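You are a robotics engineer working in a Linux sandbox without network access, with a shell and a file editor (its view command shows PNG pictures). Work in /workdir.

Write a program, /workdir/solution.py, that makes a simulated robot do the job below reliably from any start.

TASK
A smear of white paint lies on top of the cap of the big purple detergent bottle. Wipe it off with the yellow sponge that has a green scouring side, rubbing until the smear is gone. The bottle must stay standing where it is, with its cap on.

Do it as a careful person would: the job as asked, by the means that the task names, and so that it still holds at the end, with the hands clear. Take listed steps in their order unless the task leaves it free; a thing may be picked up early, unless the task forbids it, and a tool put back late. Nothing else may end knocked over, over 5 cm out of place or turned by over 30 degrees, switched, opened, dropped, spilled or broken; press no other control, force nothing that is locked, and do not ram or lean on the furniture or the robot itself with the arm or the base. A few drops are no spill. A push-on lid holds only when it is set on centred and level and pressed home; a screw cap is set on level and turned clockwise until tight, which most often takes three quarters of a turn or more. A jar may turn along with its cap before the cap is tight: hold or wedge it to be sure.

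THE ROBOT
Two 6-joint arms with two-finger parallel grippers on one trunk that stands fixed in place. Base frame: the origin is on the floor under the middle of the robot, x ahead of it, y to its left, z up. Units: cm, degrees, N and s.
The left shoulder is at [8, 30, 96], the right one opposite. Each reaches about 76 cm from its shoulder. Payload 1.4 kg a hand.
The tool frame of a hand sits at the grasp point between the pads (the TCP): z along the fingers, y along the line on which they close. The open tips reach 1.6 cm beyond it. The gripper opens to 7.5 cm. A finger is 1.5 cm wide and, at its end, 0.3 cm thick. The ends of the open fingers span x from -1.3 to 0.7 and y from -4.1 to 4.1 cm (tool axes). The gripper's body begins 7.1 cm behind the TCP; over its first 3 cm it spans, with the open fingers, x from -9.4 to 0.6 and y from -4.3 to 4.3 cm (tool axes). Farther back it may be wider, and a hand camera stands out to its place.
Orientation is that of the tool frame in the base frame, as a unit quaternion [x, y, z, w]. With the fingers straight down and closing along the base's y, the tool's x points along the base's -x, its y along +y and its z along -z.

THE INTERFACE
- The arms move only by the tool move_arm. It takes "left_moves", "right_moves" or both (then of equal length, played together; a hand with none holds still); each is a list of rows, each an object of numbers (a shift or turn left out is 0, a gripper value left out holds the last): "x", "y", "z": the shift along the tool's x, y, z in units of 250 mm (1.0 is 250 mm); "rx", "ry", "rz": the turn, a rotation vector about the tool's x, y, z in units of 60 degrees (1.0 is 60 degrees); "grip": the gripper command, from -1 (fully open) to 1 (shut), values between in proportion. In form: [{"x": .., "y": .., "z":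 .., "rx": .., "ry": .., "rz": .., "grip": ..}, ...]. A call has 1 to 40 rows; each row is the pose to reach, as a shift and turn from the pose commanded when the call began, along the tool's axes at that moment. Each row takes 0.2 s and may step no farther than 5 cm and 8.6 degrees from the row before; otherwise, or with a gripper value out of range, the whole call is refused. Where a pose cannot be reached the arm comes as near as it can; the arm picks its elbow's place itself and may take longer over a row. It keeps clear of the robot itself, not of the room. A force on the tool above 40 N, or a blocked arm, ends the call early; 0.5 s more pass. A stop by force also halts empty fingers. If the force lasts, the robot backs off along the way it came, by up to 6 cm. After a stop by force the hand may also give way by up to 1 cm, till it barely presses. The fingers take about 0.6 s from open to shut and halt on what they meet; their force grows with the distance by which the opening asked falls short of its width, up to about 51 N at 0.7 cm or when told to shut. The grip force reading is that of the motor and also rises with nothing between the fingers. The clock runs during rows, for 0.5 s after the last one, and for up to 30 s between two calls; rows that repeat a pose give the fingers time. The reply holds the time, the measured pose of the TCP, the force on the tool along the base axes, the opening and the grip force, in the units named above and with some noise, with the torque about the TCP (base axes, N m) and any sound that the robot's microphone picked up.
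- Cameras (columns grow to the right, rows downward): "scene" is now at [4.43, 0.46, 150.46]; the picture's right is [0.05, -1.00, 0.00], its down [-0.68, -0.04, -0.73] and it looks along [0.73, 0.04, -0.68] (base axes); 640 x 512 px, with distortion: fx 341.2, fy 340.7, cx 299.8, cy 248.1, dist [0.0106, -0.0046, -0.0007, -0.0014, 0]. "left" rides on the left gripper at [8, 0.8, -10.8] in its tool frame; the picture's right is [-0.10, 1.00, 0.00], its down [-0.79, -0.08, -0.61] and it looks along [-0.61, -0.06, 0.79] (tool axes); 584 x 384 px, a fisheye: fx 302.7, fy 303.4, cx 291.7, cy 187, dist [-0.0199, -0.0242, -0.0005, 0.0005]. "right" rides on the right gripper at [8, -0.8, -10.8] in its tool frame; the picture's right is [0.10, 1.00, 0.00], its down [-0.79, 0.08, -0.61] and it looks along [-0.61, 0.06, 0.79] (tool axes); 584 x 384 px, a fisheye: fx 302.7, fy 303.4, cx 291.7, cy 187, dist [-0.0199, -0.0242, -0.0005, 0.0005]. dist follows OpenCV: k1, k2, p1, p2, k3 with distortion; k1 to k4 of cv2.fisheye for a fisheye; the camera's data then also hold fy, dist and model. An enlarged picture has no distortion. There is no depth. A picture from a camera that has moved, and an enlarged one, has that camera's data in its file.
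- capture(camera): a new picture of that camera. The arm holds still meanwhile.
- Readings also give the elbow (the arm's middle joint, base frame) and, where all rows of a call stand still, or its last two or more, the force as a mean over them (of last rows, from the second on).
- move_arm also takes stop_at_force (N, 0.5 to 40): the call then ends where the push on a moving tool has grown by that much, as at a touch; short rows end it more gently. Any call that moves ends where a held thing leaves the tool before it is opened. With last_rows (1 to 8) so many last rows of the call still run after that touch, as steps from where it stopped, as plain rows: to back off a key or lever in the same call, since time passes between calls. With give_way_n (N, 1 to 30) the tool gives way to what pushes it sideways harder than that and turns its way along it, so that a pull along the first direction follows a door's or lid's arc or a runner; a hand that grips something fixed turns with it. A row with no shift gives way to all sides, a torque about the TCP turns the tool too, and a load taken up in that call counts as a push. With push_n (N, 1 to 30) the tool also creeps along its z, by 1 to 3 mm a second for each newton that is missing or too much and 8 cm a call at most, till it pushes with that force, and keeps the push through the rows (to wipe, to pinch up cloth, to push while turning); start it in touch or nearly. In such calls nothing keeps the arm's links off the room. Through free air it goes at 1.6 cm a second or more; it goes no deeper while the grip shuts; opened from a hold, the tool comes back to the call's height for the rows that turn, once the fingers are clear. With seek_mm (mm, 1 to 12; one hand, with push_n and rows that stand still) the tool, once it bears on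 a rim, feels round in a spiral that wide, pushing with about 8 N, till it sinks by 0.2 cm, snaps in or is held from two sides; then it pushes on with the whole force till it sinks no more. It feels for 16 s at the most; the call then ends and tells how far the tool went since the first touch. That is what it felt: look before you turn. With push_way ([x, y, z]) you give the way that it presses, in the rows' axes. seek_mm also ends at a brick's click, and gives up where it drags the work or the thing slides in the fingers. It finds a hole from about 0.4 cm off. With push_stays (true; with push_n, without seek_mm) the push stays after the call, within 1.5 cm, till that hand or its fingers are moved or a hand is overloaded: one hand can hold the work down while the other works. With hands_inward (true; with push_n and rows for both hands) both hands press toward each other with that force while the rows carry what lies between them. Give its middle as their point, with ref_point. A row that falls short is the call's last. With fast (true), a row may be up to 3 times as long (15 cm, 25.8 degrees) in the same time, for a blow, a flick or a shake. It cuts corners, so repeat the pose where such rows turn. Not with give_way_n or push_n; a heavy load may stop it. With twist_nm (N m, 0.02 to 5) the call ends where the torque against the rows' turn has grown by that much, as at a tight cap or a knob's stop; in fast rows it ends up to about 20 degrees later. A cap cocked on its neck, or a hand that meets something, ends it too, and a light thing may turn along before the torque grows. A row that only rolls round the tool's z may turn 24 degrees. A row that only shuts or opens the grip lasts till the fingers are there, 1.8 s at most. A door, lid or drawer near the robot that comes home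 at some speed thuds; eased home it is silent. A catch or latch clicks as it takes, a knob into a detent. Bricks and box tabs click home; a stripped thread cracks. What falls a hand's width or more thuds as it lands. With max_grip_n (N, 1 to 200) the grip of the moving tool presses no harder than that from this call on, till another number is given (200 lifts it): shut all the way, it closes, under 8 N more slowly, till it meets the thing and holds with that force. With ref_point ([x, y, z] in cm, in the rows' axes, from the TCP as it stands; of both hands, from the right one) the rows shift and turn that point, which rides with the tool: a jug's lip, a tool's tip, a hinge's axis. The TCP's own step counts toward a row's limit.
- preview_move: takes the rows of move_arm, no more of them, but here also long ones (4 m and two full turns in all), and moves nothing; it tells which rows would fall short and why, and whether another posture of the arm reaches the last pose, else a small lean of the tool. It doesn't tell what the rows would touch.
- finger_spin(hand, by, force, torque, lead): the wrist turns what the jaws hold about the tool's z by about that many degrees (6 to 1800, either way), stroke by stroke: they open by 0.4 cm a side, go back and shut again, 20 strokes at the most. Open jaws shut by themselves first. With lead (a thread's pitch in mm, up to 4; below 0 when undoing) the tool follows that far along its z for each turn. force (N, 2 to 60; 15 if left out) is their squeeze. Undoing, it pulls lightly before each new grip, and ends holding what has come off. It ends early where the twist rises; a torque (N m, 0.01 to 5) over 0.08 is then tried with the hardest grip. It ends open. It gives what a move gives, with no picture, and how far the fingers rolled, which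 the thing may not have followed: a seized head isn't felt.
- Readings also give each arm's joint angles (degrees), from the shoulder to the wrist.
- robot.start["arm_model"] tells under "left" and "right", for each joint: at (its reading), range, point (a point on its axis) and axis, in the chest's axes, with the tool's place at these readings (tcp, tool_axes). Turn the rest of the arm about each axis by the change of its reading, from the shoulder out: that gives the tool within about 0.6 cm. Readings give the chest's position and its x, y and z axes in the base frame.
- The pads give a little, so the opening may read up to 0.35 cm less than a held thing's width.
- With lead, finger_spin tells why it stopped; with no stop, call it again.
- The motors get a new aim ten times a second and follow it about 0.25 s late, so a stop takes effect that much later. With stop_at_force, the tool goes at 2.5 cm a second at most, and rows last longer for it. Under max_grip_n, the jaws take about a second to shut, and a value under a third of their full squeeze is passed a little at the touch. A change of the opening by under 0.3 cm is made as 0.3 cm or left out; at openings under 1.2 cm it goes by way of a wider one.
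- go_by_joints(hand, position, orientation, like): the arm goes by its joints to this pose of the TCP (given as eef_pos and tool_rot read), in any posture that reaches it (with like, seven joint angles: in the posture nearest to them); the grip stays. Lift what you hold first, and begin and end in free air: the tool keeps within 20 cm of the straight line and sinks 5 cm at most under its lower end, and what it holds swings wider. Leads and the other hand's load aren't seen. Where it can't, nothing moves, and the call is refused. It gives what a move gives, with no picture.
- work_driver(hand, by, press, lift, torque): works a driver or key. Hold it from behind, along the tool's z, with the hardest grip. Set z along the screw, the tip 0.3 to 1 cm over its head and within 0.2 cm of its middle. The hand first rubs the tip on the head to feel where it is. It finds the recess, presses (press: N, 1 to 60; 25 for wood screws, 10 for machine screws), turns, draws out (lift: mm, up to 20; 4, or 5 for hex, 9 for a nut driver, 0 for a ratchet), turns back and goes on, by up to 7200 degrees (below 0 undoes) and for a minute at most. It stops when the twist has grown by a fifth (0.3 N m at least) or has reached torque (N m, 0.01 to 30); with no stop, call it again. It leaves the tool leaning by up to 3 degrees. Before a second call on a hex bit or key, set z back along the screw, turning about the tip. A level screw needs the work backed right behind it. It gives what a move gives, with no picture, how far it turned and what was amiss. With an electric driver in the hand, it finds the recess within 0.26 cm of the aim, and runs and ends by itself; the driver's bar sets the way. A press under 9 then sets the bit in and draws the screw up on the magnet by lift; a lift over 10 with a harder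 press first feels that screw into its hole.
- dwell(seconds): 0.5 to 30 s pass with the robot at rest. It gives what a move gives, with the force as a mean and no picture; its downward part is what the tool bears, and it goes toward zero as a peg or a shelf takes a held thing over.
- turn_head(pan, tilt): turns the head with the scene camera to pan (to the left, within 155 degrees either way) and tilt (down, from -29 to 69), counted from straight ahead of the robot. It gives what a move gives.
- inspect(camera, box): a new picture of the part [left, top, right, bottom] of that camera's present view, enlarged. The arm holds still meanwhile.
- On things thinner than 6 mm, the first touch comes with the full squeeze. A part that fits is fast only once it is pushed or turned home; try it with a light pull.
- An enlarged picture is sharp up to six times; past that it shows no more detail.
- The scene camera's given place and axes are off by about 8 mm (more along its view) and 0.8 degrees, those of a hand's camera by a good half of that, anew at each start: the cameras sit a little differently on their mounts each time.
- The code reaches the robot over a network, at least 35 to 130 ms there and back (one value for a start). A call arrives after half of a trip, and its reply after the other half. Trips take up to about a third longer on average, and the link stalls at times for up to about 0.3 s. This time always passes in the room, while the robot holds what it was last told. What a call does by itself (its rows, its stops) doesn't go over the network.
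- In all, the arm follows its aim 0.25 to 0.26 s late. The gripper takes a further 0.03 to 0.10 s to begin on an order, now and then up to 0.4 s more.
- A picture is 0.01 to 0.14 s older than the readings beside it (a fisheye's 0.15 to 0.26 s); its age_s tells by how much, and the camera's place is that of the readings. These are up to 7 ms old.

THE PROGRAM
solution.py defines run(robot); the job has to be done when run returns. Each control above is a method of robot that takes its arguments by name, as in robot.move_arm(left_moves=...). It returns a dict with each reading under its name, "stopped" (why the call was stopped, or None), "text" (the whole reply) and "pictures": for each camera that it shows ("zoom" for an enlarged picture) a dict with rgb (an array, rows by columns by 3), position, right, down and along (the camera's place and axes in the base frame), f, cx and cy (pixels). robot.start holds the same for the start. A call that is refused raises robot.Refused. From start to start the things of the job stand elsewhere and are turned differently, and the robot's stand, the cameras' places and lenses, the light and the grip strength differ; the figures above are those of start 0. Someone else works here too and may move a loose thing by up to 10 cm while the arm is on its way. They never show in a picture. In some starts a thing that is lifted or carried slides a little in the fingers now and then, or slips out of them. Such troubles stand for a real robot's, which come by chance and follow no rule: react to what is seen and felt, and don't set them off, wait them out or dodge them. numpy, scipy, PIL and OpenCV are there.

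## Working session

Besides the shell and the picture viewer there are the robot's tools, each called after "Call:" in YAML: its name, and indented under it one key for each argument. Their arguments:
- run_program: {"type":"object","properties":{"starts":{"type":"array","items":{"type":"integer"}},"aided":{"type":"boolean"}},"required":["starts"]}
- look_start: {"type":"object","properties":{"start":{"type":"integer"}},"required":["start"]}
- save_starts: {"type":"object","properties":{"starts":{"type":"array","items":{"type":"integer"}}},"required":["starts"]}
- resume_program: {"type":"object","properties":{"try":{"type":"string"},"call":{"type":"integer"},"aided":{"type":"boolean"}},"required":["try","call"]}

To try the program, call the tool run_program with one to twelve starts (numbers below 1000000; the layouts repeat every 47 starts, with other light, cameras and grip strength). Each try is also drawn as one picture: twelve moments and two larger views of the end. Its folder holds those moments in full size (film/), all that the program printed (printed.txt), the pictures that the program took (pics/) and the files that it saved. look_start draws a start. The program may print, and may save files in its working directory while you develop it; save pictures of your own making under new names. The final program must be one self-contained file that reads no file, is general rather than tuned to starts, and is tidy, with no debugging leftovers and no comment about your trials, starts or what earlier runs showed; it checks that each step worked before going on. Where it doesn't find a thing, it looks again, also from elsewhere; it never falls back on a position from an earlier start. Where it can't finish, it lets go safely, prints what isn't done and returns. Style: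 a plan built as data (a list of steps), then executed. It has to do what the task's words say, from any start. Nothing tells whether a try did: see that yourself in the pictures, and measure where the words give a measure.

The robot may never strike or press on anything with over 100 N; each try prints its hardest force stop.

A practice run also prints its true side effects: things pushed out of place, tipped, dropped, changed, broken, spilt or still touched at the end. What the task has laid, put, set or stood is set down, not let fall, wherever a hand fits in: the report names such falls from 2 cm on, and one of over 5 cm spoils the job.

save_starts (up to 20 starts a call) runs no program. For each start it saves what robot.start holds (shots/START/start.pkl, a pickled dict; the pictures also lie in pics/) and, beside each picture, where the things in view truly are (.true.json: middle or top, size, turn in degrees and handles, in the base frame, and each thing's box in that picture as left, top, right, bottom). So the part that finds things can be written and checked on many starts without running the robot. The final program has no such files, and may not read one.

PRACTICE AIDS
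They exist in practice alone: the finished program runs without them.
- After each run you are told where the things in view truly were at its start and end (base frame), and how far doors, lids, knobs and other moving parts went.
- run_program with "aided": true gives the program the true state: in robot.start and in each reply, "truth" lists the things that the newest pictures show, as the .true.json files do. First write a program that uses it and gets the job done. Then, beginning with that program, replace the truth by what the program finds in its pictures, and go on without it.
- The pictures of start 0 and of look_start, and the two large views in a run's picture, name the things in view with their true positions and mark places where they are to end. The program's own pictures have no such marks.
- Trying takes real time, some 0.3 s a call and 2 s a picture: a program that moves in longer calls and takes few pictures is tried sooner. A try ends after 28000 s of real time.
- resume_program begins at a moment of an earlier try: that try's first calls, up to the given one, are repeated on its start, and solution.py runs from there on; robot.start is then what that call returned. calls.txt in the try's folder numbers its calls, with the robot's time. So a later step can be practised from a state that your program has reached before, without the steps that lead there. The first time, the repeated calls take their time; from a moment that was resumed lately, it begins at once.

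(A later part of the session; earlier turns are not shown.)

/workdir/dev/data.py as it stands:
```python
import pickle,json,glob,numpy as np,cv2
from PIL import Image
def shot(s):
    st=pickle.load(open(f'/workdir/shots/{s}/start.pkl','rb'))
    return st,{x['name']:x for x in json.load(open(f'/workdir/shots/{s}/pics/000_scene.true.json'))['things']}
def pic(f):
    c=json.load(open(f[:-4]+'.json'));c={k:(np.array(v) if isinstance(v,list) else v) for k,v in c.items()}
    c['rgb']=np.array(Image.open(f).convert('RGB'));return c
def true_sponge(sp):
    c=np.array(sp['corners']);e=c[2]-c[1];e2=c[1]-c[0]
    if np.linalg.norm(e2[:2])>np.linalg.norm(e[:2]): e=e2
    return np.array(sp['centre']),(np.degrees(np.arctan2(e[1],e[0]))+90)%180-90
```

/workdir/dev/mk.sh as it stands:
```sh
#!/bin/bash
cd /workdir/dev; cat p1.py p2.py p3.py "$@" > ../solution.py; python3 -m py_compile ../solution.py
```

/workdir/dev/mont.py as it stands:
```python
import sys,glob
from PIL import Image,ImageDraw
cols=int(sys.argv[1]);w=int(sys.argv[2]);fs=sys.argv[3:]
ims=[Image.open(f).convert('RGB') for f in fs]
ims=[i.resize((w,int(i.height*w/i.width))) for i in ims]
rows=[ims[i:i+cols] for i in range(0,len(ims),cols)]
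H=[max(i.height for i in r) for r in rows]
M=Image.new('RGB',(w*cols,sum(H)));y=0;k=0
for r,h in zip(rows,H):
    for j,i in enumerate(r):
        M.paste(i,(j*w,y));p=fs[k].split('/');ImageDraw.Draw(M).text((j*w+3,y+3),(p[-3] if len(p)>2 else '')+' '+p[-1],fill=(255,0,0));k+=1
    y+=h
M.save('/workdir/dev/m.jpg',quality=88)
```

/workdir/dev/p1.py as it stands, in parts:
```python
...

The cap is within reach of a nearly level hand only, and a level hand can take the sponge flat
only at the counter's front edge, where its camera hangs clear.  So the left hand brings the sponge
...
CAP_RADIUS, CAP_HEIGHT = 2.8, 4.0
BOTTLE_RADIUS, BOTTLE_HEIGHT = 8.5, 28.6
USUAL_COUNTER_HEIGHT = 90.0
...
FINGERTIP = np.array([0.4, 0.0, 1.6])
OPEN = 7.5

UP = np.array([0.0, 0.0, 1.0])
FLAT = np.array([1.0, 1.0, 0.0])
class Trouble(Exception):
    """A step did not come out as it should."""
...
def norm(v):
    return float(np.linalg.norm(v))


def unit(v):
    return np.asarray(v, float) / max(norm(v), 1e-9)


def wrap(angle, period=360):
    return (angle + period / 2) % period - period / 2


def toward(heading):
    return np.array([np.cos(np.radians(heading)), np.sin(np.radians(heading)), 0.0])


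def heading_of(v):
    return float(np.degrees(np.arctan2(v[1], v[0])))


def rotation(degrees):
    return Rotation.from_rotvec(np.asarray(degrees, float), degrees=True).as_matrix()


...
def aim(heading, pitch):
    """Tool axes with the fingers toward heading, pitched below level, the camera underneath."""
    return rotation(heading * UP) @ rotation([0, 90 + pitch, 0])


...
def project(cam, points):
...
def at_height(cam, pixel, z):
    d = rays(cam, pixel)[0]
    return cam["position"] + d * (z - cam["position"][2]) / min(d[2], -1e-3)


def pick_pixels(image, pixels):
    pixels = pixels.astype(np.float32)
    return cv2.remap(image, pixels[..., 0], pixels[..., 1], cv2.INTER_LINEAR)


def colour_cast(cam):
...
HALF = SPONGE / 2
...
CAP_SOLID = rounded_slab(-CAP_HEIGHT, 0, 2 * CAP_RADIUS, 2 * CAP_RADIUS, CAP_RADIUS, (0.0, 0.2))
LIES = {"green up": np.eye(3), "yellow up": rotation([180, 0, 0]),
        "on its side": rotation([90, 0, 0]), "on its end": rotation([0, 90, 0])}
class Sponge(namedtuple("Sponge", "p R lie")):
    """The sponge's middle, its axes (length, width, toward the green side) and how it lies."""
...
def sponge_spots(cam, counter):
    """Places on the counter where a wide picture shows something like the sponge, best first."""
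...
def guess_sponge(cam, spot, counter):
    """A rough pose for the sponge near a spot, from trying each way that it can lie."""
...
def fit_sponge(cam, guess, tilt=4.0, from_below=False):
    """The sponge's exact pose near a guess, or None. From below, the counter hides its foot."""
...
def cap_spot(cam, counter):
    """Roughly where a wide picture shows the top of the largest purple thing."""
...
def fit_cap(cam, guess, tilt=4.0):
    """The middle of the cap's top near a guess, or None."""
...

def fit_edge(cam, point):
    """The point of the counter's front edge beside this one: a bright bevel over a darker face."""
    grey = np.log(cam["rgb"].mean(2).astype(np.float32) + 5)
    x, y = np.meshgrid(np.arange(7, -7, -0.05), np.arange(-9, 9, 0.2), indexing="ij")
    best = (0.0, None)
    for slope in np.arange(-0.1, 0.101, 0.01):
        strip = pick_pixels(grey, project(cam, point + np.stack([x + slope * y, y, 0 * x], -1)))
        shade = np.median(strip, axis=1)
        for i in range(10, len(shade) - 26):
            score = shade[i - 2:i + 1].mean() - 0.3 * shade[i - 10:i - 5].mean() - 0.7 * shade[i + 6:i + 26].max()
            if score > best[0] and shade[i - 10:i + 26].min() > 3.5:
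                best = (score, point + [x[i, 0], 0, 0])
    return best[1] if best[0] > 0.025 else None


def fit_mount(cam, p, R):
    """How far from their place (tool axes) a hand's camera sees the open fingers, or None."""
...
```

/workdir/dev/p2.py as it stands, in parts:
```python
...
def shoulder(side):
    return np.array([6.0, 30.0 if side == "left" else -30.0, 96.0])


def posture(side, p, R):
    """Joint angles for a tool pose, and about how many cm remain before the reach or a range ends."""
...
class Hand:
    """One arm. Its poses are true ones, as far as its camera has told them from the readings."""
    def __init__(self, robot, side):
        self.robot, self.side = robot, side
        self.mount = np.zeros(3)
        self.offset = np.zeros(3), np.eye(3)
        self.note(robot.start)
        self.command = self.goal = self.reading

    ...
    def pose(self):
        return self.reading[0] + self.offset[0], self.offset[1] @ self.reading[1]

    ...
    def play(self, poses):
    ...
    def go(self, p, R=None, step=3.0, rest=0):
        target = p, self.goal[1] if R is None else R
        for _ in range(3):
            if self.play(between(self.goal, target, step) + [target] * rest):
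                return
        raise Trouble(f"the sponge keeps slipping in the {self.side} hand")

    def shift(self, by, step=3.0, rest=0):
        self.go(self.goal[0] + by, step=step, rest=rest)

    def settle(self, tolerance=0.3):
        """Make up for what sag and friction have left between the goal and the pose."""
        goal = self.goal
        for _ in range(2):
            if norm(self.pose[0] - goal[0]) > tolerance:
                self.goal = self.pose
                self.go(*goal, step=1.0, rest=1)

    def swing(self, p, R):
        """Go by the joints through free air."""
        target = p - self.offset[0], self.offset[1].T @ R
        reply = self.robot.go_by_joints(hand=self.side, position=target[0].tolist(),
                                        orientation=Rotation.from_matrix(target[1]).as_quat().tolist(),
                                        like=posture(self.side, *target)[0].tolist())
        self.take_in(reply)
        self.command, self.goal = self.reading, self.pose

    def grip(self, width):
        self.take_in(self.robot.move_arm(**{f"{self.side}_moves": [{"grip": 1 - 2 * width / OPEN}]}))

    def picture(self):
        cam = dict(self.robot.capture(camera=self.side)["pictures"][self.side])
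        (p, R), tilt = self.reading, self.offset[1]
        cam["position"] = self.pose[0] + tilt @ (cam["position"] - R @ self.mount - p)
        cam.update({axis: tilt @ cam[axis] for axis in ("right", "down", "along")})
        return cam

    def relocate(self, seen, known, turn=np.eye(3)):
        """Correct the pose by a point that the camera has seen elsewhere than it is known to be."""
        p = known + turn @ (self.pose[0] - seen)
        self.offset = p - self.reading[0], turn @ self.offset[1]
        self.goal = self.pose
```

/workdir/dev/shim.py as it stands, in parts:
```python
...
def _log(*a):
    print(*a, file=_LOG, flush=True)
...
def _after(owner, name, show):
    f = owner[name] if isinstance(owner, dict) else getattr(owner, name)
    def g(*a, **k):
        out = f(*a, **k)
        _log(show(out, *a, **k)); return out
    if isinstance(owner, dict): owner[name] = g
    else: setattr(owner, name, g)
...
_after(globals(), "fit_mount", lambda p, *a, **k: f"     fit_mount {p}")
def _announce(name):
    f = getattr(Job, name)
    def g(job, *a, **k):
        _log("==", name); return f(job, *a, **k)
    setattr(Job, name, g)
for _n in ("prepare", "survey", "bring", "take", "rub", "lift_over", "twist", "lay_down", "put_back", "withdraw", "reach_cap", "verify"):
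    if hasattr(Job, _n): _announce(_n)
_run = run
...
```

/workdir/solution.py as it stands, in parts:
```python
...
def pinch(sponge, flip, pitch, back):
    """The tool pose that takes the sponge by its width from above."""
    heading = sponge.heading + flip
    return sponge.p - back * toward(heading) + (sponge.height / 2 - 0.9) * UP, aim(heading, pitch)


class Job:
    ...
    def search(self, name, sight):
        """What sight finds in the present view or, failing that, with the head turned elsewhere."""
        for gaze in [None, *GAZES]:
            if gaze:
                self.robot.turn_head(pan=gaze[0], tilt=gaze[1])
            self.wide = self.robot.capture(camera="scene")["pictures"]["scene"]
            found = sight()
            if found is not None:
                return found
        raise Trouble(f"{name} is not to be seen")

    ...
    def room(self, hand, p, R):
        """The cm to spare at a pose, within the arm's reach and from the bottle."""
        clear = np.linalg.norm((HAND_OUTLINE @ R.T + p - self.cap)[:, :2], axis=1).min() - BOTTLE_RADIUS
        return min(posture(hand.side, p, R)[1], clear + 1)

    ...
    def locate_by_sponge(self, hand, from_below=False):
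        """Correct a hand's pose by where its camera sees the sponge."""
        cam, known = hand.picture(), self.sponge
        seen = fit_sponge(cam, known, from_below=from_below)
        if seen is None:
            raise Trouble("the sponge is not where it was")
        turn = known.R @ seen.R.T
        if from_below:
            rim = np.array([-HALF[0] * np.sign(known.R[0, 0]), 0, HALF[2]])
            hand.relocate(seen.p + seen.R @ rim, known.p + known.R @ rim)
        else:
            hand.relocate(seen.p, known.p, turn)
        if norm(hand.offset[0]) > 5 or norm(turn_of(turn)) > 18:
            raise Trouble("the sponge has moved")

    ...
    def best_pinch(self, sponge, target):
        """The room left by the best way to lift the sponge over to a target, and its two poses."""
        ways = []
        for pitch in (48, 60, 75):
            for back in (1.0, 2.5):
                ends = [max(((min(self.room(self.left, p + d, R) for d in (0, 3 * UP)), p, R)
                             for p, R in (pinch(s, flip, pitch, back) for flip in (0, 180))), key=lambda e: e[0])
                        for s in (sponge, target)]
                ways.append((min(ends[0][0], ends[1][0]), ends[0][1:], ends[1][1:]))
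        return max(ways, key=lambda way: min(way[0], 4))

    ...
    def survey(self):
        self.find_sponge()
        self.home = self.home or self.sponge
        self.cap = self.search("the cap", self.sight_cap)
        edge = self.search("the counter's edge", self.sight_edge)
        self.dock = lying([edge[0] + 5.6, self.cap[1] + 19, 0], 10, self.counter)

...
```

```bash
cd /workdir/runs/013_start7; sed -n '56,200p' log.txt | grep -v "inspect\|capture" | cut -c1-150 | head -42; ls pics | grep png | tail -20 | tr '\n' ' '
```

```text
  [35] t34 r play goal[47.4  8.5 91. ] off[0.  0.  0.1] rot[ 0.4 -0.6  0.3] lag[-0.3 -0.2 -0.1] w7.5 g0.2 room13.2
  [36] t35 r grip goal[47.4  8.5 91. ] off[0.1 0.2 0.3] rot[ 0.5 -0.9  0.2] lag[-0.2 -0.1  0.1] w4.54 g9.1 room13.2
== rub
  [37] t36 r play goal[47.4  8.5 94. ] off[ 0.1  0.  -1.5] rot[-1.2  0.3  0.3] lag[-0.2 -0.2 -1.7] w4.51 g8.4 room14.5
  [39] t40 r play goal[ 47.4   8.5 124.2] off[ 0.2  0.2 -0.1] rot[ 0.  -0.3  0.2] lag[-0.1 -0.  -0.4] w4.51 g8.7 room1.8
  [40] t42 r play goal[ 50.1 -12.5 123.7] off[ 0.4  0.5 -0.5] rot[-0.4  0.6  0.1] lag[ 0.1  0.3 -0.7] w4.51 g8.1 room8.9
     fit_cap [ 55.  -10.6 117.6]
     relocate by [-0.2  0.   0.4] offset[-0.3 -1.  -1.5] tilt[0. 0. 0.] pose[ 50.3 -12.  123.6]
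  [42] t44 r play goal[ 52.5 -11.5 122.7] off[-0.4 -0.1 -0.2] rot[-0.1  0.3 -0. ] lag[-0.4  0.1 -0.9] w4.51 g8.2 room8.5
     fit_cap [ 54.8 -10.7 118. ]
     relocate by [-0.   0.1  0. ] offset[-0.4 -0.9 -1.5] tilt[0. 0. 0.] pose[ 52.  -11.6 122.5]
  [44] t46 r play goal[ 54.8 -10.6 122.7] off[ 0.  -0.1  0.7] rot[ 0.6 -1.3 -0. ] lag[-0.4  0.1 -0.2] w4.51 g8.4 room6.6
  [45] t48 r play goal[ 54.8 -10.6 118.7] off[0.4 0.1 1.7] rot[ 1.2 -2.9 -0. ] lag[0.1 0.2 0.8] w4.54 g9.0 room9.6
  [48] t56 r play goal[ 54.8 -10.6 118.7] off[ 0.4 -0.2  1.8] rot[ 1.1 -3.1  0.2] lag[ 0.1 -0.1  0.8] w4.54 g9.0 room10.0
  [49] t58 r play goal[ 54.8 -10.6 123.2] off[ 0.1 -0.1  0.6] rot[ 0.2 -1.2  0.4] lag[-0.3 -0.  -0.4] w4.51 g7.7 room6.6
  [50] t59 r play goal[ 56.3 -19.7 123.2] off[0.7 0.1 0.1] rot[ 0.4 -0.5 -0.1] lag[ 0.4  0.2 -0.8] w4.51 g8.4 room7.1
  [52] t61 r play goal[ 54.8 -10.6 122.7] off[-0.1 -0.1  0.5] rot[-0.  -0.7  0.6] lag[-0.5  0.  -0.4] w4.51 g8.0 room7.0
  [53] t63 r play goal[ 54.8 -10.6 118.7] off[0.4 0.1 1.8] rot[ 0.8 -2.9  0.5] lag[0.  0.2 0.9] w4.54 g8.8 room10.0
  [56] t71 r play goal[ 54.8 -10.6 118.7] off[ 0.6 -0.7  1.8] rot[ 0.8 -3.  -0.6] lag[ 0.2 -0.6  0.8] w4.54 g9.3 room10.0
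  [57] t73 r play goal[ 54.8 -10.6 123.2] off[ 0.1 -0.3  0.7] rot[ 0.1 -1.3 -0.2] lag[-0.3 -0.2 -0.3] w4.51 g8.3 room6.6
  [58] t74 r play goal[ 56.3 -19.7 123.2] off[ 0.5 -0.   0.2] rot[ 0.4 -0.7 -0.1] lag[ 0.1  0.1 -0.7] w4.51 g8.4 room7.1
  [60] t76 r play goal[ 54.8 -10.6 122.7] off[-0.  -0.2  0.3] rot[-0.2 -0.4  0.6] lag[-0.4 -0.1 -0.7] w4.51 g8.4 room7.0
  [61] t78 r play goal[ 54.8 -10.6 118.7] off[0.4 0.  1.8] rot[ 0.8 -2.9  0.5] lag[0.  0.1 0.8] w4.54 g9.2 room10.0
  [64] t86 r play goal[ 54.8 -10.6 118.7] off[ 0.6 -0.6  1.7] rot[ 0.8 -3.  -0.6] lag[ 0.2 -0.5  0.8] w4.54 g9.3 room10.0
  [65] t88 r play goal[ 54.8 -10.6 123.2] off[ 0.1 -0.3  0.6] rot[ 0.1 -1.4 -0.2] lag[-0.3 -0.2 -0.3] w4.51 g7.8 room6.6
  [66] t90 r play goal[ 56.3 -19.7 123.2] off[0.6 0.  0.4] rot[ 0.4 -0.8 -0. ] lag[ 0.2  0.1 -0.6] w4.51 g8.4 room7.1
  [68] t91 r play goal[ 54.8 -10.6 122.7] off[-0.  -0.   0.2] rot[-0.2 -0.4  0.8] lag[-0.4  0.1 -0.7] w4.51 g8.3 room7.0
  [69] t94 r play goal[ 54.8 -10.6 118.7] off[0.4 0.1 1.8] rot[ 0.8 -2.9  0.5] lag[0.  0.2 0.9] w4.54 g9.0 room10.0
  [72] t102 r play goal[ 54.8 -10.6 118.7] off[ 0.7 -0.7  1.7] rot[ 0.8 -3.  -0.8] lag[ 0.3 -0.6  0.8] w4.54 g8.8 room10.0
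  [73] t103 r play goal[ 54.8 -10.6 123.2] off[ 0.2 -0.4  0.6] rot[ 0.1 -1.3 -0.2] lag[-0.2 -0.3 -0.4] w4.51 g8.4 room6.6
  [74] t105 r play goal[ 56.3 -19.7 123.2] off[ 0.6 -0.1  0.4] rot[ 0.4 -0.8 -0. ] lag[ 0.3  0.  -0.6] w4.51 g8.9 room7.1
  [76] t106 r play goal[ 54.8 -10.6 122.7] off[ 0.  -0.2  0.3] rot[-0.2 -0.4  0.6] lag[-0.4 -0.1 -0.7] w4.51 g8.5 room7.0
  [77] t109 r play goal[ 54.8 -10.6 118.7] off[0.4 0.  1.8] rot[ 0.9 -3.   0.5] lag[0.  0.2 0.8] w4.54 g8.9 room10.0
  [80] t117 r play goal[ 54.8 -10.6 118.7] off[ 0.6 -0.7  1.7] rot[ 0.8 -3.  -0.8] lag[ 0.2 -0.6  0.8] w4.54 g9.2 room10.0
  [81] t118 r play goal[ 54.8 -10.6 123.2] off[ 0.1 -0.3  0.6] rot[ 0.1 -1.3 -0.2] lag[-0.2 -0.2 -0.4] w4.51 g8.3 room6.6
  [82] t120 r play goal[ 56.3 -19.7 123.2] off[ 0.6 -0.   0.3] rot[ 0.3 -0.7 -0.2] lag[ 0.2  0.1 -0.6] w4.51 g7.9 room7.1
  [84] t121 r play goal[ 54.8 -10.6 122.7] off[ 0.  -0.1  0.2] rot[-0.3 -0.4  0.6] lag[-0.4  0.  -0.7] w4.51 g8.8 room7.0
  [85] t123 r play goal[ 47.4   8.5 124.2] off[ 0.2 -0.1  0.5] rot[ 0.3 -1.2  0.6] lag[-0.2  0.  -0.4] w4.51 g8.3 room2.1
  [86] t126 r play goal[47.5  8.7 95.3] off[ 0.2 -0.3  1.1] rot[ 0.5 -1.3  0.5] lag[-0.2 -0.2  0.1] w4.51 g9.0 room14.3
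  [87] t128 r play goal[47.5  8.7 91.3] off[ 0.3 -0.2  1.1] rot[ 0.2 -1.1  0.4] lag[-0.1 -0.1  0.1] w4.51 g7.9 room11.9
  [88] t129 r play goal[47.5  8.7 91.3] off[ 0.2 -0.2  0.6] rot[ 1.1 -1.  -0.3] lag[ 0.1 -0.2  0.7] w4.54 g8.5 room12.2
  [89] t130 r play goal[47.5  8.7 91.3] off[ 0.1 -0.1  0.4] rot[ 0.9 -0.7 -0.4] lag[ 0.3 -0.3  1.2] w4.54 g9.0 room12.8
037_right.png 039_right.png 044_right.png 048_right.png 050_right.png 054_right.png 055_zoom.png 060_zoom.png 064_right.png 065_zoom.png 070_zoom.png 074_right.png 075_zoom.png 080_zoom.png 084_right.png 085_zoom.png 090_zoom.png 094_right.png 095_zoom.png 100_zoom.png 
```

```bash
cd /workdir/runs/013_start7/pics; python3 ../../../dev/mont.py 4 330 009_zoom.png 055_zoom.png 060_zoom.png 070_zoom.png 080_zoom.png 090_zoom.png 100_zoom.png 095_zoom.png 044_right.png 048_right.png 050_right.png 054_right.png
```

```text
(no output)
```

View /workdir/dev/m.jpg

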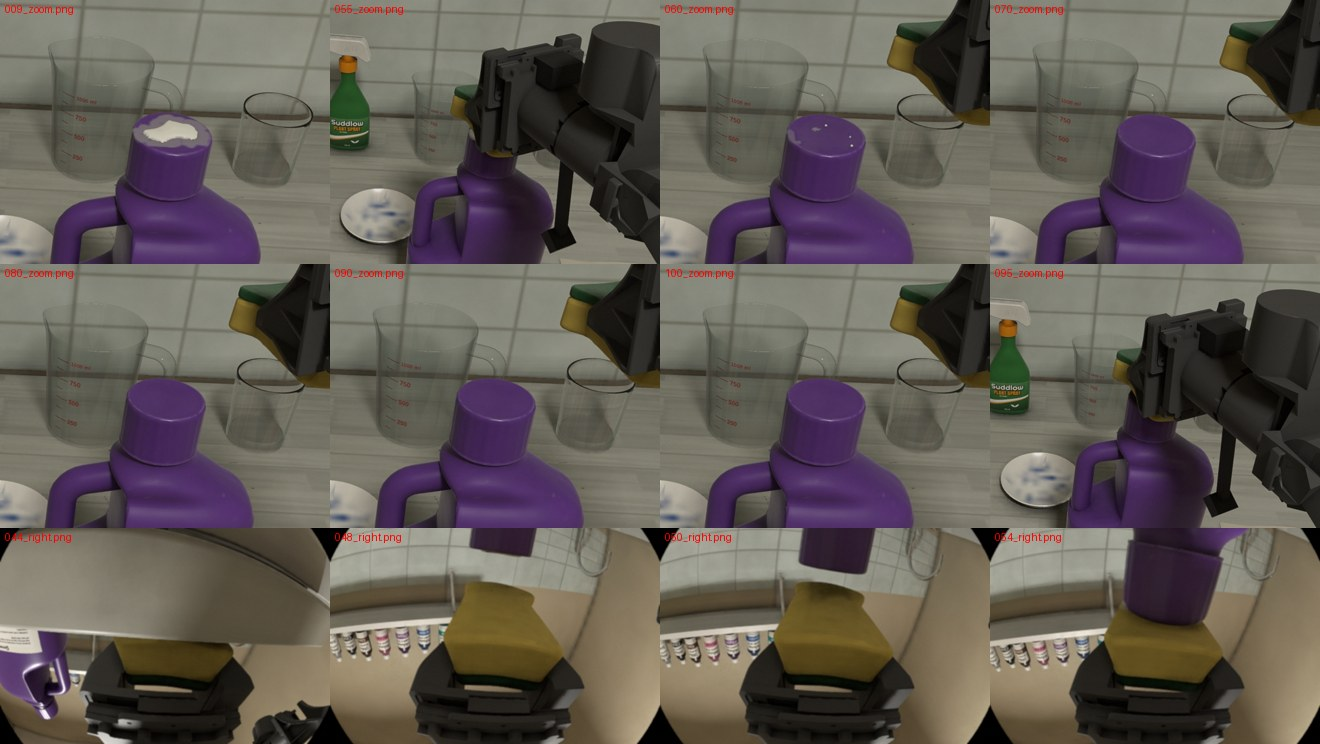

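```bash
cd /workdir/dev; cat > t7.py <<'EOF'
exec(open('p1.py').read())
from data import *
import sys
def top(cam,cap,n=60,r=2.8):
    x,y=np.meshgrid(*[np.linspace(r,-r,n)]*2,indexing='ij')
    rgb=cv2.GaussianBlur((cam['rgb']/colour_cast(cam)).astype(np.float32),(0,0),1.0)
    return pick_pixels(rgb,project(cam,cap+np.stack([x,y,0*x],-1))),np.hypot(x,y)
ims=[]
for f in sys.argv[1:]:
    cam=pic(f);s=int(f.split('start')[1].split('/')[0])%47;st,t=shot(s);B=np.array(t['laundry detergent']['centre']);B[2]=118.6
    cap=fit_cap(cam,B,1)
    if cap is None: print(f,None);continue
    p,r=top(cam,cap);w=p[...,1]/(p[...,2]+1)
    print(f[-28:],np.percentile(w[r<2.5],[2,10,50,90,99,100]).round(2),np.percentile(w[(r>2.5)&(r<2.7)],[10,50,90,100]).round(2))
    ims.append(np.vstack([cv2.resize(p.clip(0,255).astype(np.uint8),(150,150)),cv2.resize(np.dstack([((w-.35)*500).clip(0,255).astype(np.uint8)]*3),(150,150))]))
Image.fromarray(np.hstack(ims)).save('m.jpg')
EOF
python3 t7.py ../runs/013_start7/pics/{009,060,070,080,090,100}_zoom.png
```

```text
013_start7/pics/009_zoom.png [0.44 0.48 0.84 0.98 0.99 0.99] [0.47 0.66 0.84 0.96]
013_start7/pics/060_zoom.png [0.43 0.45 0.49 0.52 0.75 0.9 ] [0.47 0.61 0.86 1.01]
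013_start7/pics/070_zoom.png [0.42 0.43 0.44 0.46 0.51 0.6 ] [0.47 0.53 0.85 1.01]
013_start7/pics/080_zoom.png [0.41 0.42 0.43 0.45 0.51 0.61] [0.46 0.53 0.86 1.02]
013_start7/pics/090_zoom.png [0.41 0.42 0.43 0.45 0.52 0.62] [0.45 0.53 0.86 1.02]
013_start7/pics/100_zoom.png [0.41 0.42 0.43 0.45 0.51 0.62] [0.45 0.52 0.86 1.03]
```

View /workdir/dev/m.jpg

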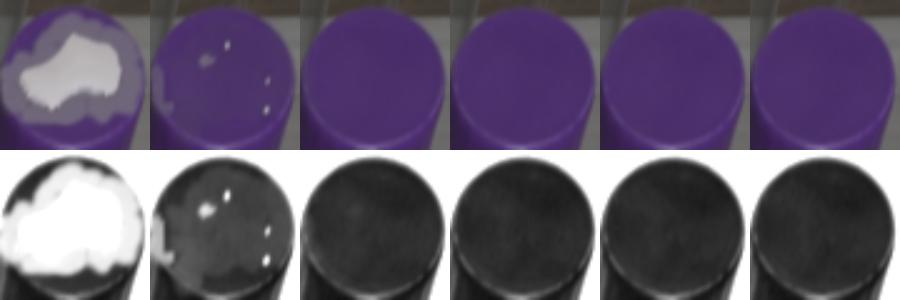

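```bash
cd /workdir/dev; cat > t8.py <<'EOF'
exec(open('p1.py').read())
from data import *
ims=[]
for d in sorted(glob.glob('../runs/00[89]_*')):
    s=int(d.split('start')[1]);st,t=shot(s);cam=pickle.load(open(d+'/z_cap.pkl','rb'))['pictures']['zoom'];cap=fit_cap(cam,cap_spot(st['pictures']['scene'],90),1)
    rgb=cv2.GaussianBlur((cam['rgb']/colour_cast(cam)).astype(np.float32),(0,0),1.0);W=rgb[...,1]/(rgb[...,2]+1)
    x,y=np.meshgrid(*[np.linspace(2.8,-2.8,60)]*2,indexing='ij');r=np.hypot(x,y)
    uv=project(cam,cap+np.stack([x,y,0*x],-1));w=pick_pixels(W,uv)
    wall=np.median(pick_pixels(W,project(cam,cap+np.stack([0*x-2.6,y/2,x/3-2],-1))))
    print(s,'wall %.2f'%wall,np.percentile(w[r<2.4],[1,5,50]).round(2),'B',np.percentile(pick_pixels(rgb[...,2],uv)[r<2.4],5).round())
    ims.append(cv2.resize(pick_pixels(rgb,uv).clip(0,255).astype(np.uint8),(120,120)))
Image.fromarray(np.vstack([np.hstack(ims[:7]),np.hstack(ims[7:14])])).save('m.jpg')
EOF
python3 t8.py
```

```text
15 wall 0.39 [0.45 0.47 0.87] B 137.0
2 wall 0.39 [0.44 0.48 0.87] B 121.0
0 wall 0.40 [0.45 0.47 0.87] B 139.0
1 wall 0.39 [0.44 0.46 0.84] B 126.0
10 wall 0.39 [0.45 0.48 0.87] B 131.0
11 wall 0.40 [0.45 0.47 0.86] B 125.0
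12 wall 0.39 [0.45 0.5  0.87] B 116.0
3 wall 0.39 [0.44 0.47 0.86] B 113.0
4 wall 0.40 [0.45 0.47 0.86] B 137.0
5 wall 0.40 [0.45 0.48 0.87] B 146.0
6 wall 0.39 [0.44 0.47 0.86] B 111.0
7 wall 0.38 [0.44 0.46 0.85] B 108.0
8 wall 0.40 [0.46 0.51 0.88] B 141.0
9 wall 0.40 [0.45 0.47 0.87] B 138.0
```

View /workdir/dev/m.jpg

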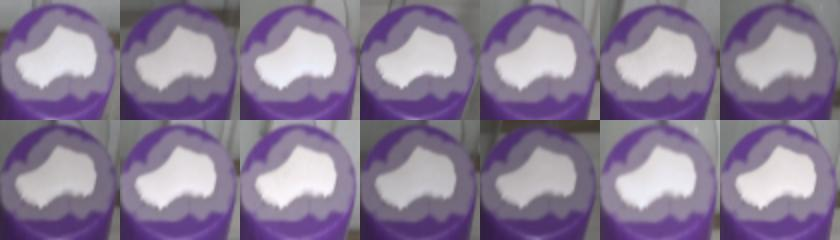

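```bash
cd /workdir/dev; python3 - <<'EOF'
s=open('p1.py').read()
s=s.replace('''def fit_edge(cam, point):''','''def paint_on(cam, cap):
    """The share of the cap's top that is paler than its wall, and by how much it is so on average."""
    rgb = cv2.GaussianBlur((cam["rgb"] / colour_cast(cam)).astype(np.float32), (0, 0), 1.0)
    pallor = rgb[..., 1] / (rgb[..., 2] + 1)
    x, y = np.meshgrid(*[np.linspace(-1, 1, 60) * (CAP_RADIUS - 0.5)] * 2)
    front = CAP_RADIUS * unit((cam["position"] - cap) * FLAT)
    wall = pick_pixels(pallor, project(cam, cap + front + np.stack([0 * x, y / 2, x / 3 - 2], -1)))
    top = pick_pixels(pallor, project(cam, cap + np.stack([x, y, 0 * x], -1)))
    top = top[np.hypot(x, y) < CAP_RADIUS - 0.5] - np.median(wall)
    return float(np.mean(top > 0.13)), float(top.mean())


def fit_edge(cam, point):''')
s=s.replace("OPEN = 7.5\n","OPEN = 7.5\nHOLDING_FORCE = 2.0\n")
open('p1.py','w').write(s)
EOF
cat > p3.py <<'EOF'


# ---------------------------------------------------------------- the job

PARKED = {"left": (np.array([36.0, 39.0, 100.0]), aim(0, 80)),
          "right": (np.array([34.0, -34.0, 100.0]), aim(0, 80))}
GAZES = [(15, 50), (-15, 45), (35, 55), (0, 62), (0, 30)]
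HAND_OUTLINE = np.array([[x, side * y, z] for side in (1, -1) for x, y, z in
                         [(0, 4.3, 1.6), (-9.4, 4.3, -7.1), (0.6, 4.3, -7.1), (10, 3, -11), (-4, 4, -22)]])
LEVEL = 5.0             # the right hand's pitch while it has the sponge
GRIP_WIDTH = 4.5        # a harder squeeze folds the sponge
ENOUGH_ROOM = 1.0
CLEAN = 0.003           # share of the cap's top that may still look pale


def lying(p, heading, counter, lie="green up"):
    sponge = Sponge(np.array(p, float), rotation(heading * UP) @ LIES[lie], lie)
    sponge.p[2] = counter + sponge.height / 2
    return sponge


def pinch(sponge, flip, pitch, back):
    """The tool pose that takes the sponge by its width from above."""
    heading = sponge.heading + flip
    return sponge.p - back * toward(heading) + (sponge.height / 2 - 0.9) * UP, aim(heading, pitch)


class Job:
    def __init__(self, robot):
        self.robot = robot
        self.left, self.right = Hand(robot, "left"), Hand(robot, "right")
        self.wide = robot.start["pictures"]["scene"]
        self.counter = self.cap = self.dock = self.sponge = self.home = self.hold = None

    # Looking with the head camera.

    def zoom(self, point, power=6):
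        size = np.array(self.wide["rgb"].shape[1::-1])
        half = size / power / 2
        centre = np.clip(project(self.wide, point), half, size - half)
        box = [int(v) for v in np.r_[centre - half, centre + half]]
        return self.robot.inspect(camera="scene", box=box)["pictures"]["zoom"]

    def search(self, name, sight):
        """What sight finds in the present view or, failing that, with the head turned elsewhere."""
        for gaze in [None, *GAZES]:
            if gaze:
                self.robot.turn_head(pan=gaze[0], tilt=gaze[1])
            self.wide = self.robot.capture(camera="scene")["pictures"]["scene"]
            found = sight()
            if found is not None:
                return found
        raise Trouble(f"{name} is not to be seen")

    def sight_sponge(self):
        counter = self.counter or USUAL_COUNTER_HEIGHT
        for spot in sponge_spots(self.wide, counter)[:3]:
            cam = self.zoom(spot)
            guess = guess_sponge(cam, spot, counter)
            seen = guess and fit_sponge(cam, guess, tilt=1.0)
            if seen:
                self.counter = self.counter or seen.p[2] - seen.height / 2
                p = at_height(cam, project(cam, seen.p), self.counter + seen.height / 2)
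                return lying(p, seen.heading, self.counter, seen.lie)
        return None

    def sight_cap(self):
        spot = cap_spot(self.wide, self.counter)
        if spot is None:
            return None
        cam = self.zoom(spot)
        cap = fit_cap(cam, spot, tilt=1.0)
        return None if cap is None else (cap, *paint_on(cam, cap))

    def sight_edge(self):
        point = np.array([self.cap[0] - 13, self.cap[1] + 14, self.counter])
        return fit_edge(self.zoom(point, 4), point)

    def find_sponge(self):
        self.sponge = self.search("the sponge", self.sight_sponge)

    def find_cap(self):
        self.cap, self.paint, self.haze = self.search("the cap", self.sight_cap)

    # Moving the sponge about with the left hand.

    def room(self, hand, p, R):
        """The cm to spare at a pose, within the arm's reach and from the bottle."""
        clear = np.linalg.norm((HAND_OUTLINE @ R.T + p - self.cap)[:, :2], axis=1).min() - BOTTLE_RADIUS
        return min(posture(hand.side, p, R)[1], clear + 1)

    def best_pinch(self, sponge, target):
        """The room left by the best way to lift the sponge over to a target, and its two poses."""
        def room(pose):
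            return min(self.room(self.left, pose[0] + lift * UP, pose[1]) for lift in (0, 3))

        ways = []
        for pitch in (47, 60, 75):
            for back in (1.0, 2.5):
                take, lay = (max((pinch(s, flip, pitch, back) for flip in (0, 180)), key=room)
                             for s in (sponge, target))
                ways.append((min(room(take), room(lay)), take, lay))
        return max(ways, key=lambda way: min(way[0], 4))

    def locate_by_sponge(self, hand, from_below=False):
        """Correct a hand's pose by where its camera sees the sponge."""
        known = self.sponge
        seen = fit_sponge(hand.picture(), known, from_below=from_below)
        if seen is None:
            raise Trouble("the sponge is not where it was")
        turn = known.R @ seen.R.T
        if norm(hand.offset[0] + known.p - seen.p) > 5.5 or abs(wrap(known.heading - seen.heading, 180)) > 14:
            raise Trouble("the sponge has moved")
        if from_below:
            rim = known.R.T @ (HALF[2] * UP - HALF[0] * toward(wrap(known.heading, 180)))
            hand.relocate(seen.p + seen.R @ rim, known.p + known.R @ rim)
        else:
            hand.relocate(seen.p, known.p, turn)

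    def close_in(self, p, R, gaps):
        """Bring the left hand toward a pose at the sponge, looking from each gap on the way."""
        self.left.swing(p - (gaps[0] + 1.5) * R[:, 2] + 3 * UP, R)
        for gap in gaps:
            self.left.go(p - gap * R[:, 2], R, step=1.5, rest=1)
            self.locate_by_sponge(self.left)
        self.home = self.home or self.sponge

    def lift_over(self, take, lay):
        """Take the sponge at one pose and lay it down at another."""
        hand = self.left
        self.close_in(*take, gaps=(7.5, 4.5))
        hand.go(*take, step=1.0)
        hand.settle()
        hand.take_hold()
        hand.shift(3.5 * UP, step=1.5)
        hand.go(lay[0] + 3.5 * UP, lay[1], step=2.0)
        hand.go(*lay, step=1.0, rest=1)
        hand.settle()
        self.leave_left()

    def twist(self, turn, pull):
        """Press two fingertips on the sponge, turn it and draw it so far toward the shoulder."""
        hand, sponge = self.left, self.sponge
        azimuth = heading_of(sponge.p - shoulder("left"))
        top = sponge.p + sponge.height / 2 * UP

        def tips_at(point, heading):
            R = aim(heading, 43)
            return point - R @ FINGERTIP, R

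        self.close_in(*tips_at(top, azimuth - turn / 2), gaps=(5.0,))
        hand.grip(4.2)
        hand.go(*tips_at(top + UP, azimuth - turn / 2), step=1.0)
        hand.shift(-3 * UP, step=0.6, rest=1)
        hand.picture()
        hand.play([tips_at(top - 2 * UP - k * pull * toward(azimuth), azimuth + (k - 0.5) * turn)
                   for k in np.minimum(np.arange(1, 17) / 14, 1)])
        hand.picture()
        hand.shift(5 * UP, step=1.5)
        self.leave_left()

    def leave_left(self):
        """Set down what the left hand holds, and park it."""
        hand = self.left
        if hand.holds and hand.pose[0][2] > self.counter + self.sponge.height:
            hand.go(hand.pose[0] * FLAT + (self.counter + self.sponge.height - 1) * UP, step=1.0, rest=1)
        hand.grip(OPEN)
        hand.shift(3 * UP - 5 * hand.goal[1][:, 2], step=2.0)
        hand.park()

    # Carrying the sponge with the right hand.

    def over_cap(self, height, back=0.0, aside=0.0):
        """The right hand's pose with the sponge's underside so high over the cap."""
        heading = heading_of(self.cap - shoulder("right"))
        p = self.cap + (height + self.hold[0][2] - self.counter) * UP
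        return p - back * toward(heading) + aside * toward(heading - 90), aim(heading, LEVEL)

    def over_dock(self):
        p, R = self.over_cap(4)
        return self.hold[0] * FLAT + (p[2] * UP), R

    def scrub(self, press, sweep):
        hand = self.right
        hand.go(*self.over_cap(2))
        hand.go(*self.over_cap(-press), step=0.5, rest=1)
        p, R = hand.goal
        hand.play([(p + [0.4 * np.sin(a / 3), sweep * np.sin(a), 0], R) for a in np.linspace(0, 6 * np.pi, 37)])
        hand.go(*self.over_cap(3), step=1.0)
        hand.go(*self.over_cap(3, back=2, aside=9), rest=1)
        hand.check_hold()

    def leave_right(self):
        """Lay what the right hand holds where it took it, and park it."""
        hand = self.right
        if hand.pose[0][2] > self.cap[2] - 2:
            hand.go(hand.goal[0] * FLAT + self.over_dock()[0][2] * UP)
            hand.go(*self.over_dock())
        if hand.holds:
            hand.go(self.hold[0] + 4 * UP, self.hold[1])
            hand.go(self.hold[0] - 0.5 * UP, step=1.0, rest=1)
        hand.grip(OPEN)
        p, R = hand.goal
        back = unit(R[:, 2] * FLAT)
        hand.shift(-np.clip(p[0] - self.dock.p[0] + 11, 0, 11) * back, step=1.5)
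        hand.go(hand.goal[0] * FLAT + (self.counter + 12) * UP)
        hand.park()

    def withdraw(self):
        for hand, leave in ((self.right, self.leave_right), (self.left, self.leave_left)):
            if not hand.parked:
                leave()

    # The steps.

    def prepare(self):
        for hand in (self.left, self.right):
            mount = fit_mount(self.robot.start["pictures"][hand.side], *hand.reading)
            hand.shift(10 * UP)
            hand.park()
            hand.mount = mount

    def survey(self):
        self.find_sponge()
        self.find_cap()
        edge = self.search("the counter's edge", self.sight_edge)
        self.dock = lying([edge[0] + 5.4, self.cap[1] + 19, 0], 10, self.counter)

    def bring(self):
        for _ in range(8):
            off = self.sponge.p - self.dock.p
            if -1.2 < off[0] < 1.6 and abs(off[1]) < 4 and abs(wrap(self.sponge.heading - 10, 180)) < 15:
                return
            room, take, lay = self.best_pinch(self.sponge, self.dock)
            if room > ENOUGH_ROOM:
                self.lift_over(take, lay)
            else:
                askew = wrap(heading_of(self.sponge.p - shoulder("left")) - self.sponge.heading, 180)
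                self.twist(np.clip(askew, -60, 60), 2.0 if abs(askew) > 50 else 5.0)
            self.find_sponge()
        raise Trouble("the sponge does not come to the edge")

    def take(self):
        hand, heading = self.right, wrap(self.sponge.heading, 180)
        p, R, ahead = self.sponge.p + 0.1 * UP, aim(heading, LEVEL), toward(heading)
        hand.swing(p - 12 * ahead + 10 * UP, R)
        hand.go(p - 12 * ahead + 2.5 * UP, R, step=2.0)
        for gap, height in ((10, 2.0), (8.5, 0.5), (7, 0)):
            hand.go(p - gap * ahead + height * UP, R, step=1.0, rest=1)
            self.locate_by_sponge(hand, from_below=True)
        hand.go(p, R, step=1.0)
        self.hold = hand.pose
        hand.take_hold()

    def reach_cap(self):
        hand = self.right
        self.find_cap()
        hand.shift(3 * UP, step=1.0)
        hand.go(*self.over_dock())
        for height, back in ((3.5, 5.0), (2.5, 2.5)):
            hand.go(*self.over_cap(height, back), rest=2)
            seen = fit_cap(hand.picture(), self.cap)
            if seen is None or norm(seen - self.cap) > 3.5:
                raise Trouble("the cap is not where it was")
            hand.relocate(seen, self.cap)
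        hand.check_hold()

    def rub(self):
        press = 1.0
        for bout in range(10):
            paint, haze = self.paint, self.haze
            self.scrub(press, 2.2 if bout else 1.5)
            _, self.paint, self.haze = self.search("the cap", self.sight_cap)
            if max(paint, self.paint) < CLEAN and haze - self.haze < 0.012:
                return
            if self.paint > max(CLEAN, 0.6 * paint):
                press = min(press + 0.5, 3.0)
        raise Trouble("paint is left on the cap")

    def lay_down(self):
        self.leave_right()
        self.find_sponge()

    def put_back(self):
        home = self.home or self.sponge
        inward = unit((shoulder("left") - home.p) * FLAT)
        if norm(self.sponge.p - home.p) > 3 or abs(wrap(home.heading - self.sponge.heading, 180)) > 20:
            for turn, nearer in sorted(((t, d) for t in range(-90, 91, 10) for d in (0, 1.5, 3)),
                                       key=lambda c: abs(c[0]) + 8 * c[1]):
                target = lying(home.p + nearer * inward, home.heading + turn, self.counter)
                room, take, lay = self.best_pinch(self.sponge, target)
                if room > ENOUGH_ROOM:
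                    self.lift_over(take, lay)
                    self.find_sponge()
                    break
        for _ in range(2):
            askew = wrap(home.heading - self.sponge.heading, 180)
            if abs(askew) > 20:
                self.twist(np.clip(1.2 * askew, -60, 60), 0.0)
                self.find_sponge()

    def verify(self):
        self.find_cap()
        if self.paint > CLEAN:
            raise Trouble("paint is left on the cap")


Step = namedtuple("Step", "name action again_from")
PLAN = [
    Step("get the hands ready", Job.prepare, Job.prepare),
    Step("find the sponge, the cap and the counter's edge", Job.survey, Job.survey),
    Step("bring the sponge to the edge", Job.bring, Job.survey),
    Step("take the sponge flat", Job.take, Job.survey),
    Step("carry it over the cap", Job.reach_cap, Job.survey),
    Step("rub the paint off", Job.rub, Job.survey),
    Step("lay the sponge down", Job.lay_down, Job.lay_down),
    Step("put it back in its place", Job.put_back, Job.put_back),
    Step("see that the cap is clean", Job.verify, Job.survey),
]
RETRIES = 5


def run(robot):
    job = Job(robot)
    actions = [step.action for step in PLAN]
    index = retries = 0
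    while index < len(PLAN):
        step = PLAN[index]
        try:
            step.action(job)
            index += 1
        except (Trouble, robot.Refused) as trouble:
            print(f"Could not {step.name}: {trouble}")
            job.withdraw()
            retries += 1
            if retries > RETRIES:
                print("Not done:", "; ".join(left.name for left in PLAN[index:]))
                return
            index = actions.index(step.again_from)
    print("Done: the cap is clean and the sponge is laid down.")
EOF
python3 - <<'EOF'
s=open('p2.py').read()
s=s.replace("def settle(self, tolerance=0.3):","def settle(self):").replace("> tolerance:","> 0.6:")
s=s.replace('''    def picture(self):''','''    def take_hold(self):
        self.grip(GRIP_WIDTH)
        self.check_hold()

    def check_hold(self):
        if not self.holds:
            raise Trouble(f"the {self.side} hand does not hold the sponge")

    def park(self):
        self.swing(*PARKED[self.side])
        self.parked = True

    def picture(self):''')
s=s.replace('''        """Go by the joints through free air."""
''','''        """Go by the joints through free air."""
        self.parked = False
''')
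s=s.replace('''        self.mount = np.zeros(3)
''','''        self.mount = np.zeros(3)
        self.parked = True
''')
open('p2.py','w').write(s)
s=open('shim.py').read()
s=s.replace('''def _announce(name):''','''_after(globals(), "paint_on", lambda p, *a, **k: f"     paint {p[0]:.4f} haze {p[1]:.3f}")
def _announce(name):''')
s=s.replace('''_log("==", name); return f(job, *a, **k)''','''_log("==", name, *[round(float(v), 1) for v in a if np.isscalar(v)]); return f(job, *a, **k)''')
s=s.replace('''for _n in ("prepare", "survey", "bring", "take", "rub", "lift_over", "twist", "lay_down", "put_back", "withdraw", "reach_cap", "verify"):
    if hasattr(Job, _n): _announce(_n)''','''for _n in ("lift_over", "twist", "withdraw", "scrub"):
    _announce(_n)
_W = {}
def _wrapped(f):
    def g(job):
        _log("====", f.__name__); return f(job)
    return _W.setdefault(f, g)
PLAN = [s._replace(action=_wrapped(s.action), again_from=_wrapped(s.again_from)) for s in PLAN]
_print = print
def print(*a, **k):
    if "file" not in k: _print("PRINT", *a, file=_LOG, flush=True)
    _print(*a, **k)''')
open('shim.py','w').write(s)
EOF
./mk.sh shim.py
cat > brief.sh <<'EOF'
#!/bin/bash
# one short line per event of the given runs
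for d in "$@"; do echo "## $d"; python3 - $d/log.txt <<'PY'
import sys,re
out=[];last=None
for l in open(sys.argv[1]):
    l=l.strip()
    if l.startswith('== ') and 'scrub' not in l: out.append(l[3:])
    elif 'scrub' in l: out.append('s'+l.split()[2])
    elif l.startswith('paint'): out.append('p'+l.split()[1]+'/'+l.split()[3])
    elif l.startswith(('STOP','SHORT','PRINT','Trace')): out.append('\n  !'+l[:130]+'\n ')
    elif 'None' in l: out.append('!'+l)
    elif 'inspect' in l and 'SPONGE' in l:
        m=re.search(r'SPONGE (\[.*?\] -?\d+) top (\S+)',l);t=m.group(1).replace(', 91.6]',']').replace(' ','',2)
        if t!=last: out.append(t)
        last=t
print(' '.join(out))
PY
done
EOF
chmod +x brief.sh
```

```text
(no output)
```

Call:
run_program:
  starts: [0,2,12,28]
  aided: true

```text
start 0: the program ran to its end; ended at 44 s after 76 calls; force stops 0; side effects: sponge was laid on the spill, not wiped over it; picture: runs/014_start0/film.png
truly, at the start (base frame, cm): sponge middle [53.5, 18.3, 91.6]; canvas patch middle [61.7, -27.7, 90.1], its own corners [[69.5, -36.0, 90.7], [70.0, -20.4, 90.1], [54.3, -19.7, 90.2], [53.8, -35.4, 90.1]], 100% lying open; laundry detergent middle [60.0, -5.0, 104.1], turned 90.0 degrees; acrylic paints drawer middle [63.9, -50.5, 70.3], slid to 0.0 (shut 0.0, open 35.0); dye bottle middle [59.0, 18.8, 56.2], turned -92.0 degrees; mixing dish middle [76.0, 7.0, 91.0], turned 90.0 degrees; lid middle [60.0, -5.0, 116.6], turned 90.0 degrees; teaspoon middle [80.0, -13.0, 90.7], turned 90.0 degrees
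truly, at the end (base frame, cm): sponge middle [53.5, 18.3, 91.6]; canvas patch middle [61.7, -27.7, 90.1], its own corners [[69.5, -36.0, 90.7], [70.0, -20.4, 90.1], [54.3, -19.7, 90.2], [53.8, -35.4, 90.1]], 100% lying open; laundry detergent middle [60.0, -5.0, 104.1], turned 90.0 degrees; lid middle [60.0, -5.0, 116.6], turned 90.0 degrees
truly, parts that move: acrylic paints drawer slides from 0 (shut) to 350 (open) mm: 0 at the start, 0 to 0 on the way, 0 at the end
Could not bring the sponge to the edge: the sponge is not where it was
Could not bring the sponge to the edge: the sponge is not where it was
Could not bring the sponge to the edge: the sponge is not where it was
Could not bring the sponge to the edge: the sponge is not where it was
Could not bring the sponge to the edge: the sponge is not where it was
Could not bring the sponge to the edge: the sponge is not where it was
Not done: bring the sponge to the edge; take the sponge flat; carry it over the cap; rub the paint off; lay the sponge down; put it back in its place; see that the cap is clean

start 2: the program ran to its end; ended at 155 s after 123 calls; force stops 0; side effects: none; picture: runs/014_start2/film.png
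truly, at the start (base frame, cm): sponge middle [62.2, 18.0, 91.6]; canvas patch middle [61.7, -27.7, 90.1], its own corners [[69.5, -36.0, 90.7], [70.0, -20.4, 90.1], [54.3, -19.7, 90.2], [53.8, -35.4, 90.1]], 100% lying open; laundry detergent middle [60.0, -5.0, 104.1], turned 90.0 degrees; acrylic paints drawer middle [63.9, -50.5, 70.3], slid to 0.0 (shut 0.0, open 35.0); dye bottle middle [59.0, 18.8, 56.2], turned -92.0 degrees; mixing dish middle [76.0, 7.0, 91.0], turned 90.0 degrees; lid middle [60.0, -5.0, 116.6], turned 90.0 degrees; teaspoon middle [80.0, -13.0, 90.7], turned 90.0 degrees
truly, at the end (base frame, cm): sponge middle [63.1, 17.2, 91.6]; canvas patch middle [61.7, -27.7, 90.1], its own corners [[69.5, -36.0, 90.7], [70.0, -20.4, 90.1], [54.3, -19.7, 90.2], [53.8, -35.4, 90.1]], 100% lying open; laundry detergent middle [60.0, -5.0, 104.1], turned 90.0 degrees; acrylic paints drawer middle [63.9, -50.5, 70.3], slid to 0.0 (shut 0.0, open 35.0); lid middle [60.0, -5.0, 116.6], turned 90.0 degrees
truly, parts that move: acrylic paints drawer slides from 0 (shut) to 350 (open) mm: 0 at the start, 0 to 0 on the way, 0 at the end; small spray bottle trigger turns from 0 (shut) to 20 (open) degrees: -0 at the start, -0 to -0 on the way, -0 at the end; dyes cupboard door turns from 0 (shut) to 100 (open) degrees: 0 at the start, 0 to 0 on the way, 0 at the end
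Done: the cap is clean and the sponge is laid down.

start 12: the program ran to its end; ended at 8 s after 12 calls; force stops 0; side effects: sponge was laid on the spill, not wiped over it; picture: runs/014_start12/film.png
truly, at the start (base frame, cm): sponge middle [67.2, 5.9, 91.6]; canvas patch middle [66.7, -32.7, 90.1], its own corners [[74.5, -41.0, 90.7], [75.0, -25.4, 90.1], [59.3, -24.7, 90.2], [58.8, -40.4, 90.1]], 100% lying open; laundry detergent middle [65.0, -10.0, 104.1], turned 90.0 degrees; acrylic paints drawer middle [68.9, -55.5, 70.3], slid to 0.0 (shut 0.0, open 35.0); lid middle [65.0, -10.0, 116.6], turned 90.0 degrees; dye bottle middle [64.0, 13.8, 56.2], turned -92.0 degrees
truly, at the end (base frame, cm): sponge middle [67.2, 5.9, 91.6]; canvas patch middle [66.7, -32.7, 90.1], its own corners [[74.5, -41.0, 90.7], [75.0, -25.4, 90.1], [59.3, -24.7, 90.2], [58.8, -40.4, 90.1]], 100% lying open; laundry detergent middle [65.0, -10.0, 104.1], turned 90.0 degrees; lid middle [65.0, -10.0, 116.6], turned 90.0 degrees
truly, parts that move: acrylic paints drawer slides from 0 (shut) to 350 (open) mm: 0 at the start, 0 to 0 on the way, 0 at the end
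Could not bring the sponge to the edge: it found no way there; nothing moved
EXC Trouble('the left hand cannot reach [ 35.  39. 108.]')

start 28: the program ran to its end; ended at 144 s after 121 calls; force stops 0; side effects: none; picture: runs/014_start28/film.png
truly, at the start (base frame, cm): sponge middle [58.4, 6.5, 91.6]; canvas patch middle [61.7, -32.7, 90.1], its own corners [[69.5, -41.0, 90.7], [70.0, -25.4, 90.1], [54.3, -24.7, 90.2], [53.8, -40.4, 90.1]], 100% lying open; laundry detergent middle [60.0, -10.0, 104.1], turned 90.0 degrees; acrylic paints drawer middle [63.9, -55.5, 70.3], slid to 0.0 (shut 0.0, open 35.0); lid middle [60.0, -10.0, 116.6], turned 90.0 degrees; dye bottle middle [59.0, 13.8, 56.2], turned -92.0 degrees; teaspoon middle [80.0, -18.0, 90.7], turned 90.0 degrees
truly, at the end (base frame, cm): sponge middle [59.5, 6.2, 91.6]; canvas patch middle [61.7, -32.7, 90.1], its own corners [[69.5, -41.0, 90.7], [70.0, -25.4, 90.1], [54.3, -24.7, 90.2], [53.8, -40.4, 90.1]], 100% lying open; laundry detergent middle [60.0, -10.0, 104.1], turned 90.0 degrees; lid middle [60.0, -10.0, 116.6], turned 90.0 degrees; acrylic paints drawer middle [63.9, -55.5, 70.3], slid to 0.0 (shut 0.0, open 35.0)
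truly, parts that move: acrylic paints drawer slides from 0 (shut) to 350 (open) mm: 0 at the start, 0 to 0 on the way, 0 at the end; small spray bottle trigger turns from 0 (shut) to 20 (open) degrees: -0 at the start, -0 to -0 on the way, -0 at the end; dyes cupboard door turns from 0 (shut) to 100 (open) degrees: 0 at the start, 0 to 0 on the way, 0 at the end
Done: the cap is clean and the sponge is laid down.
```

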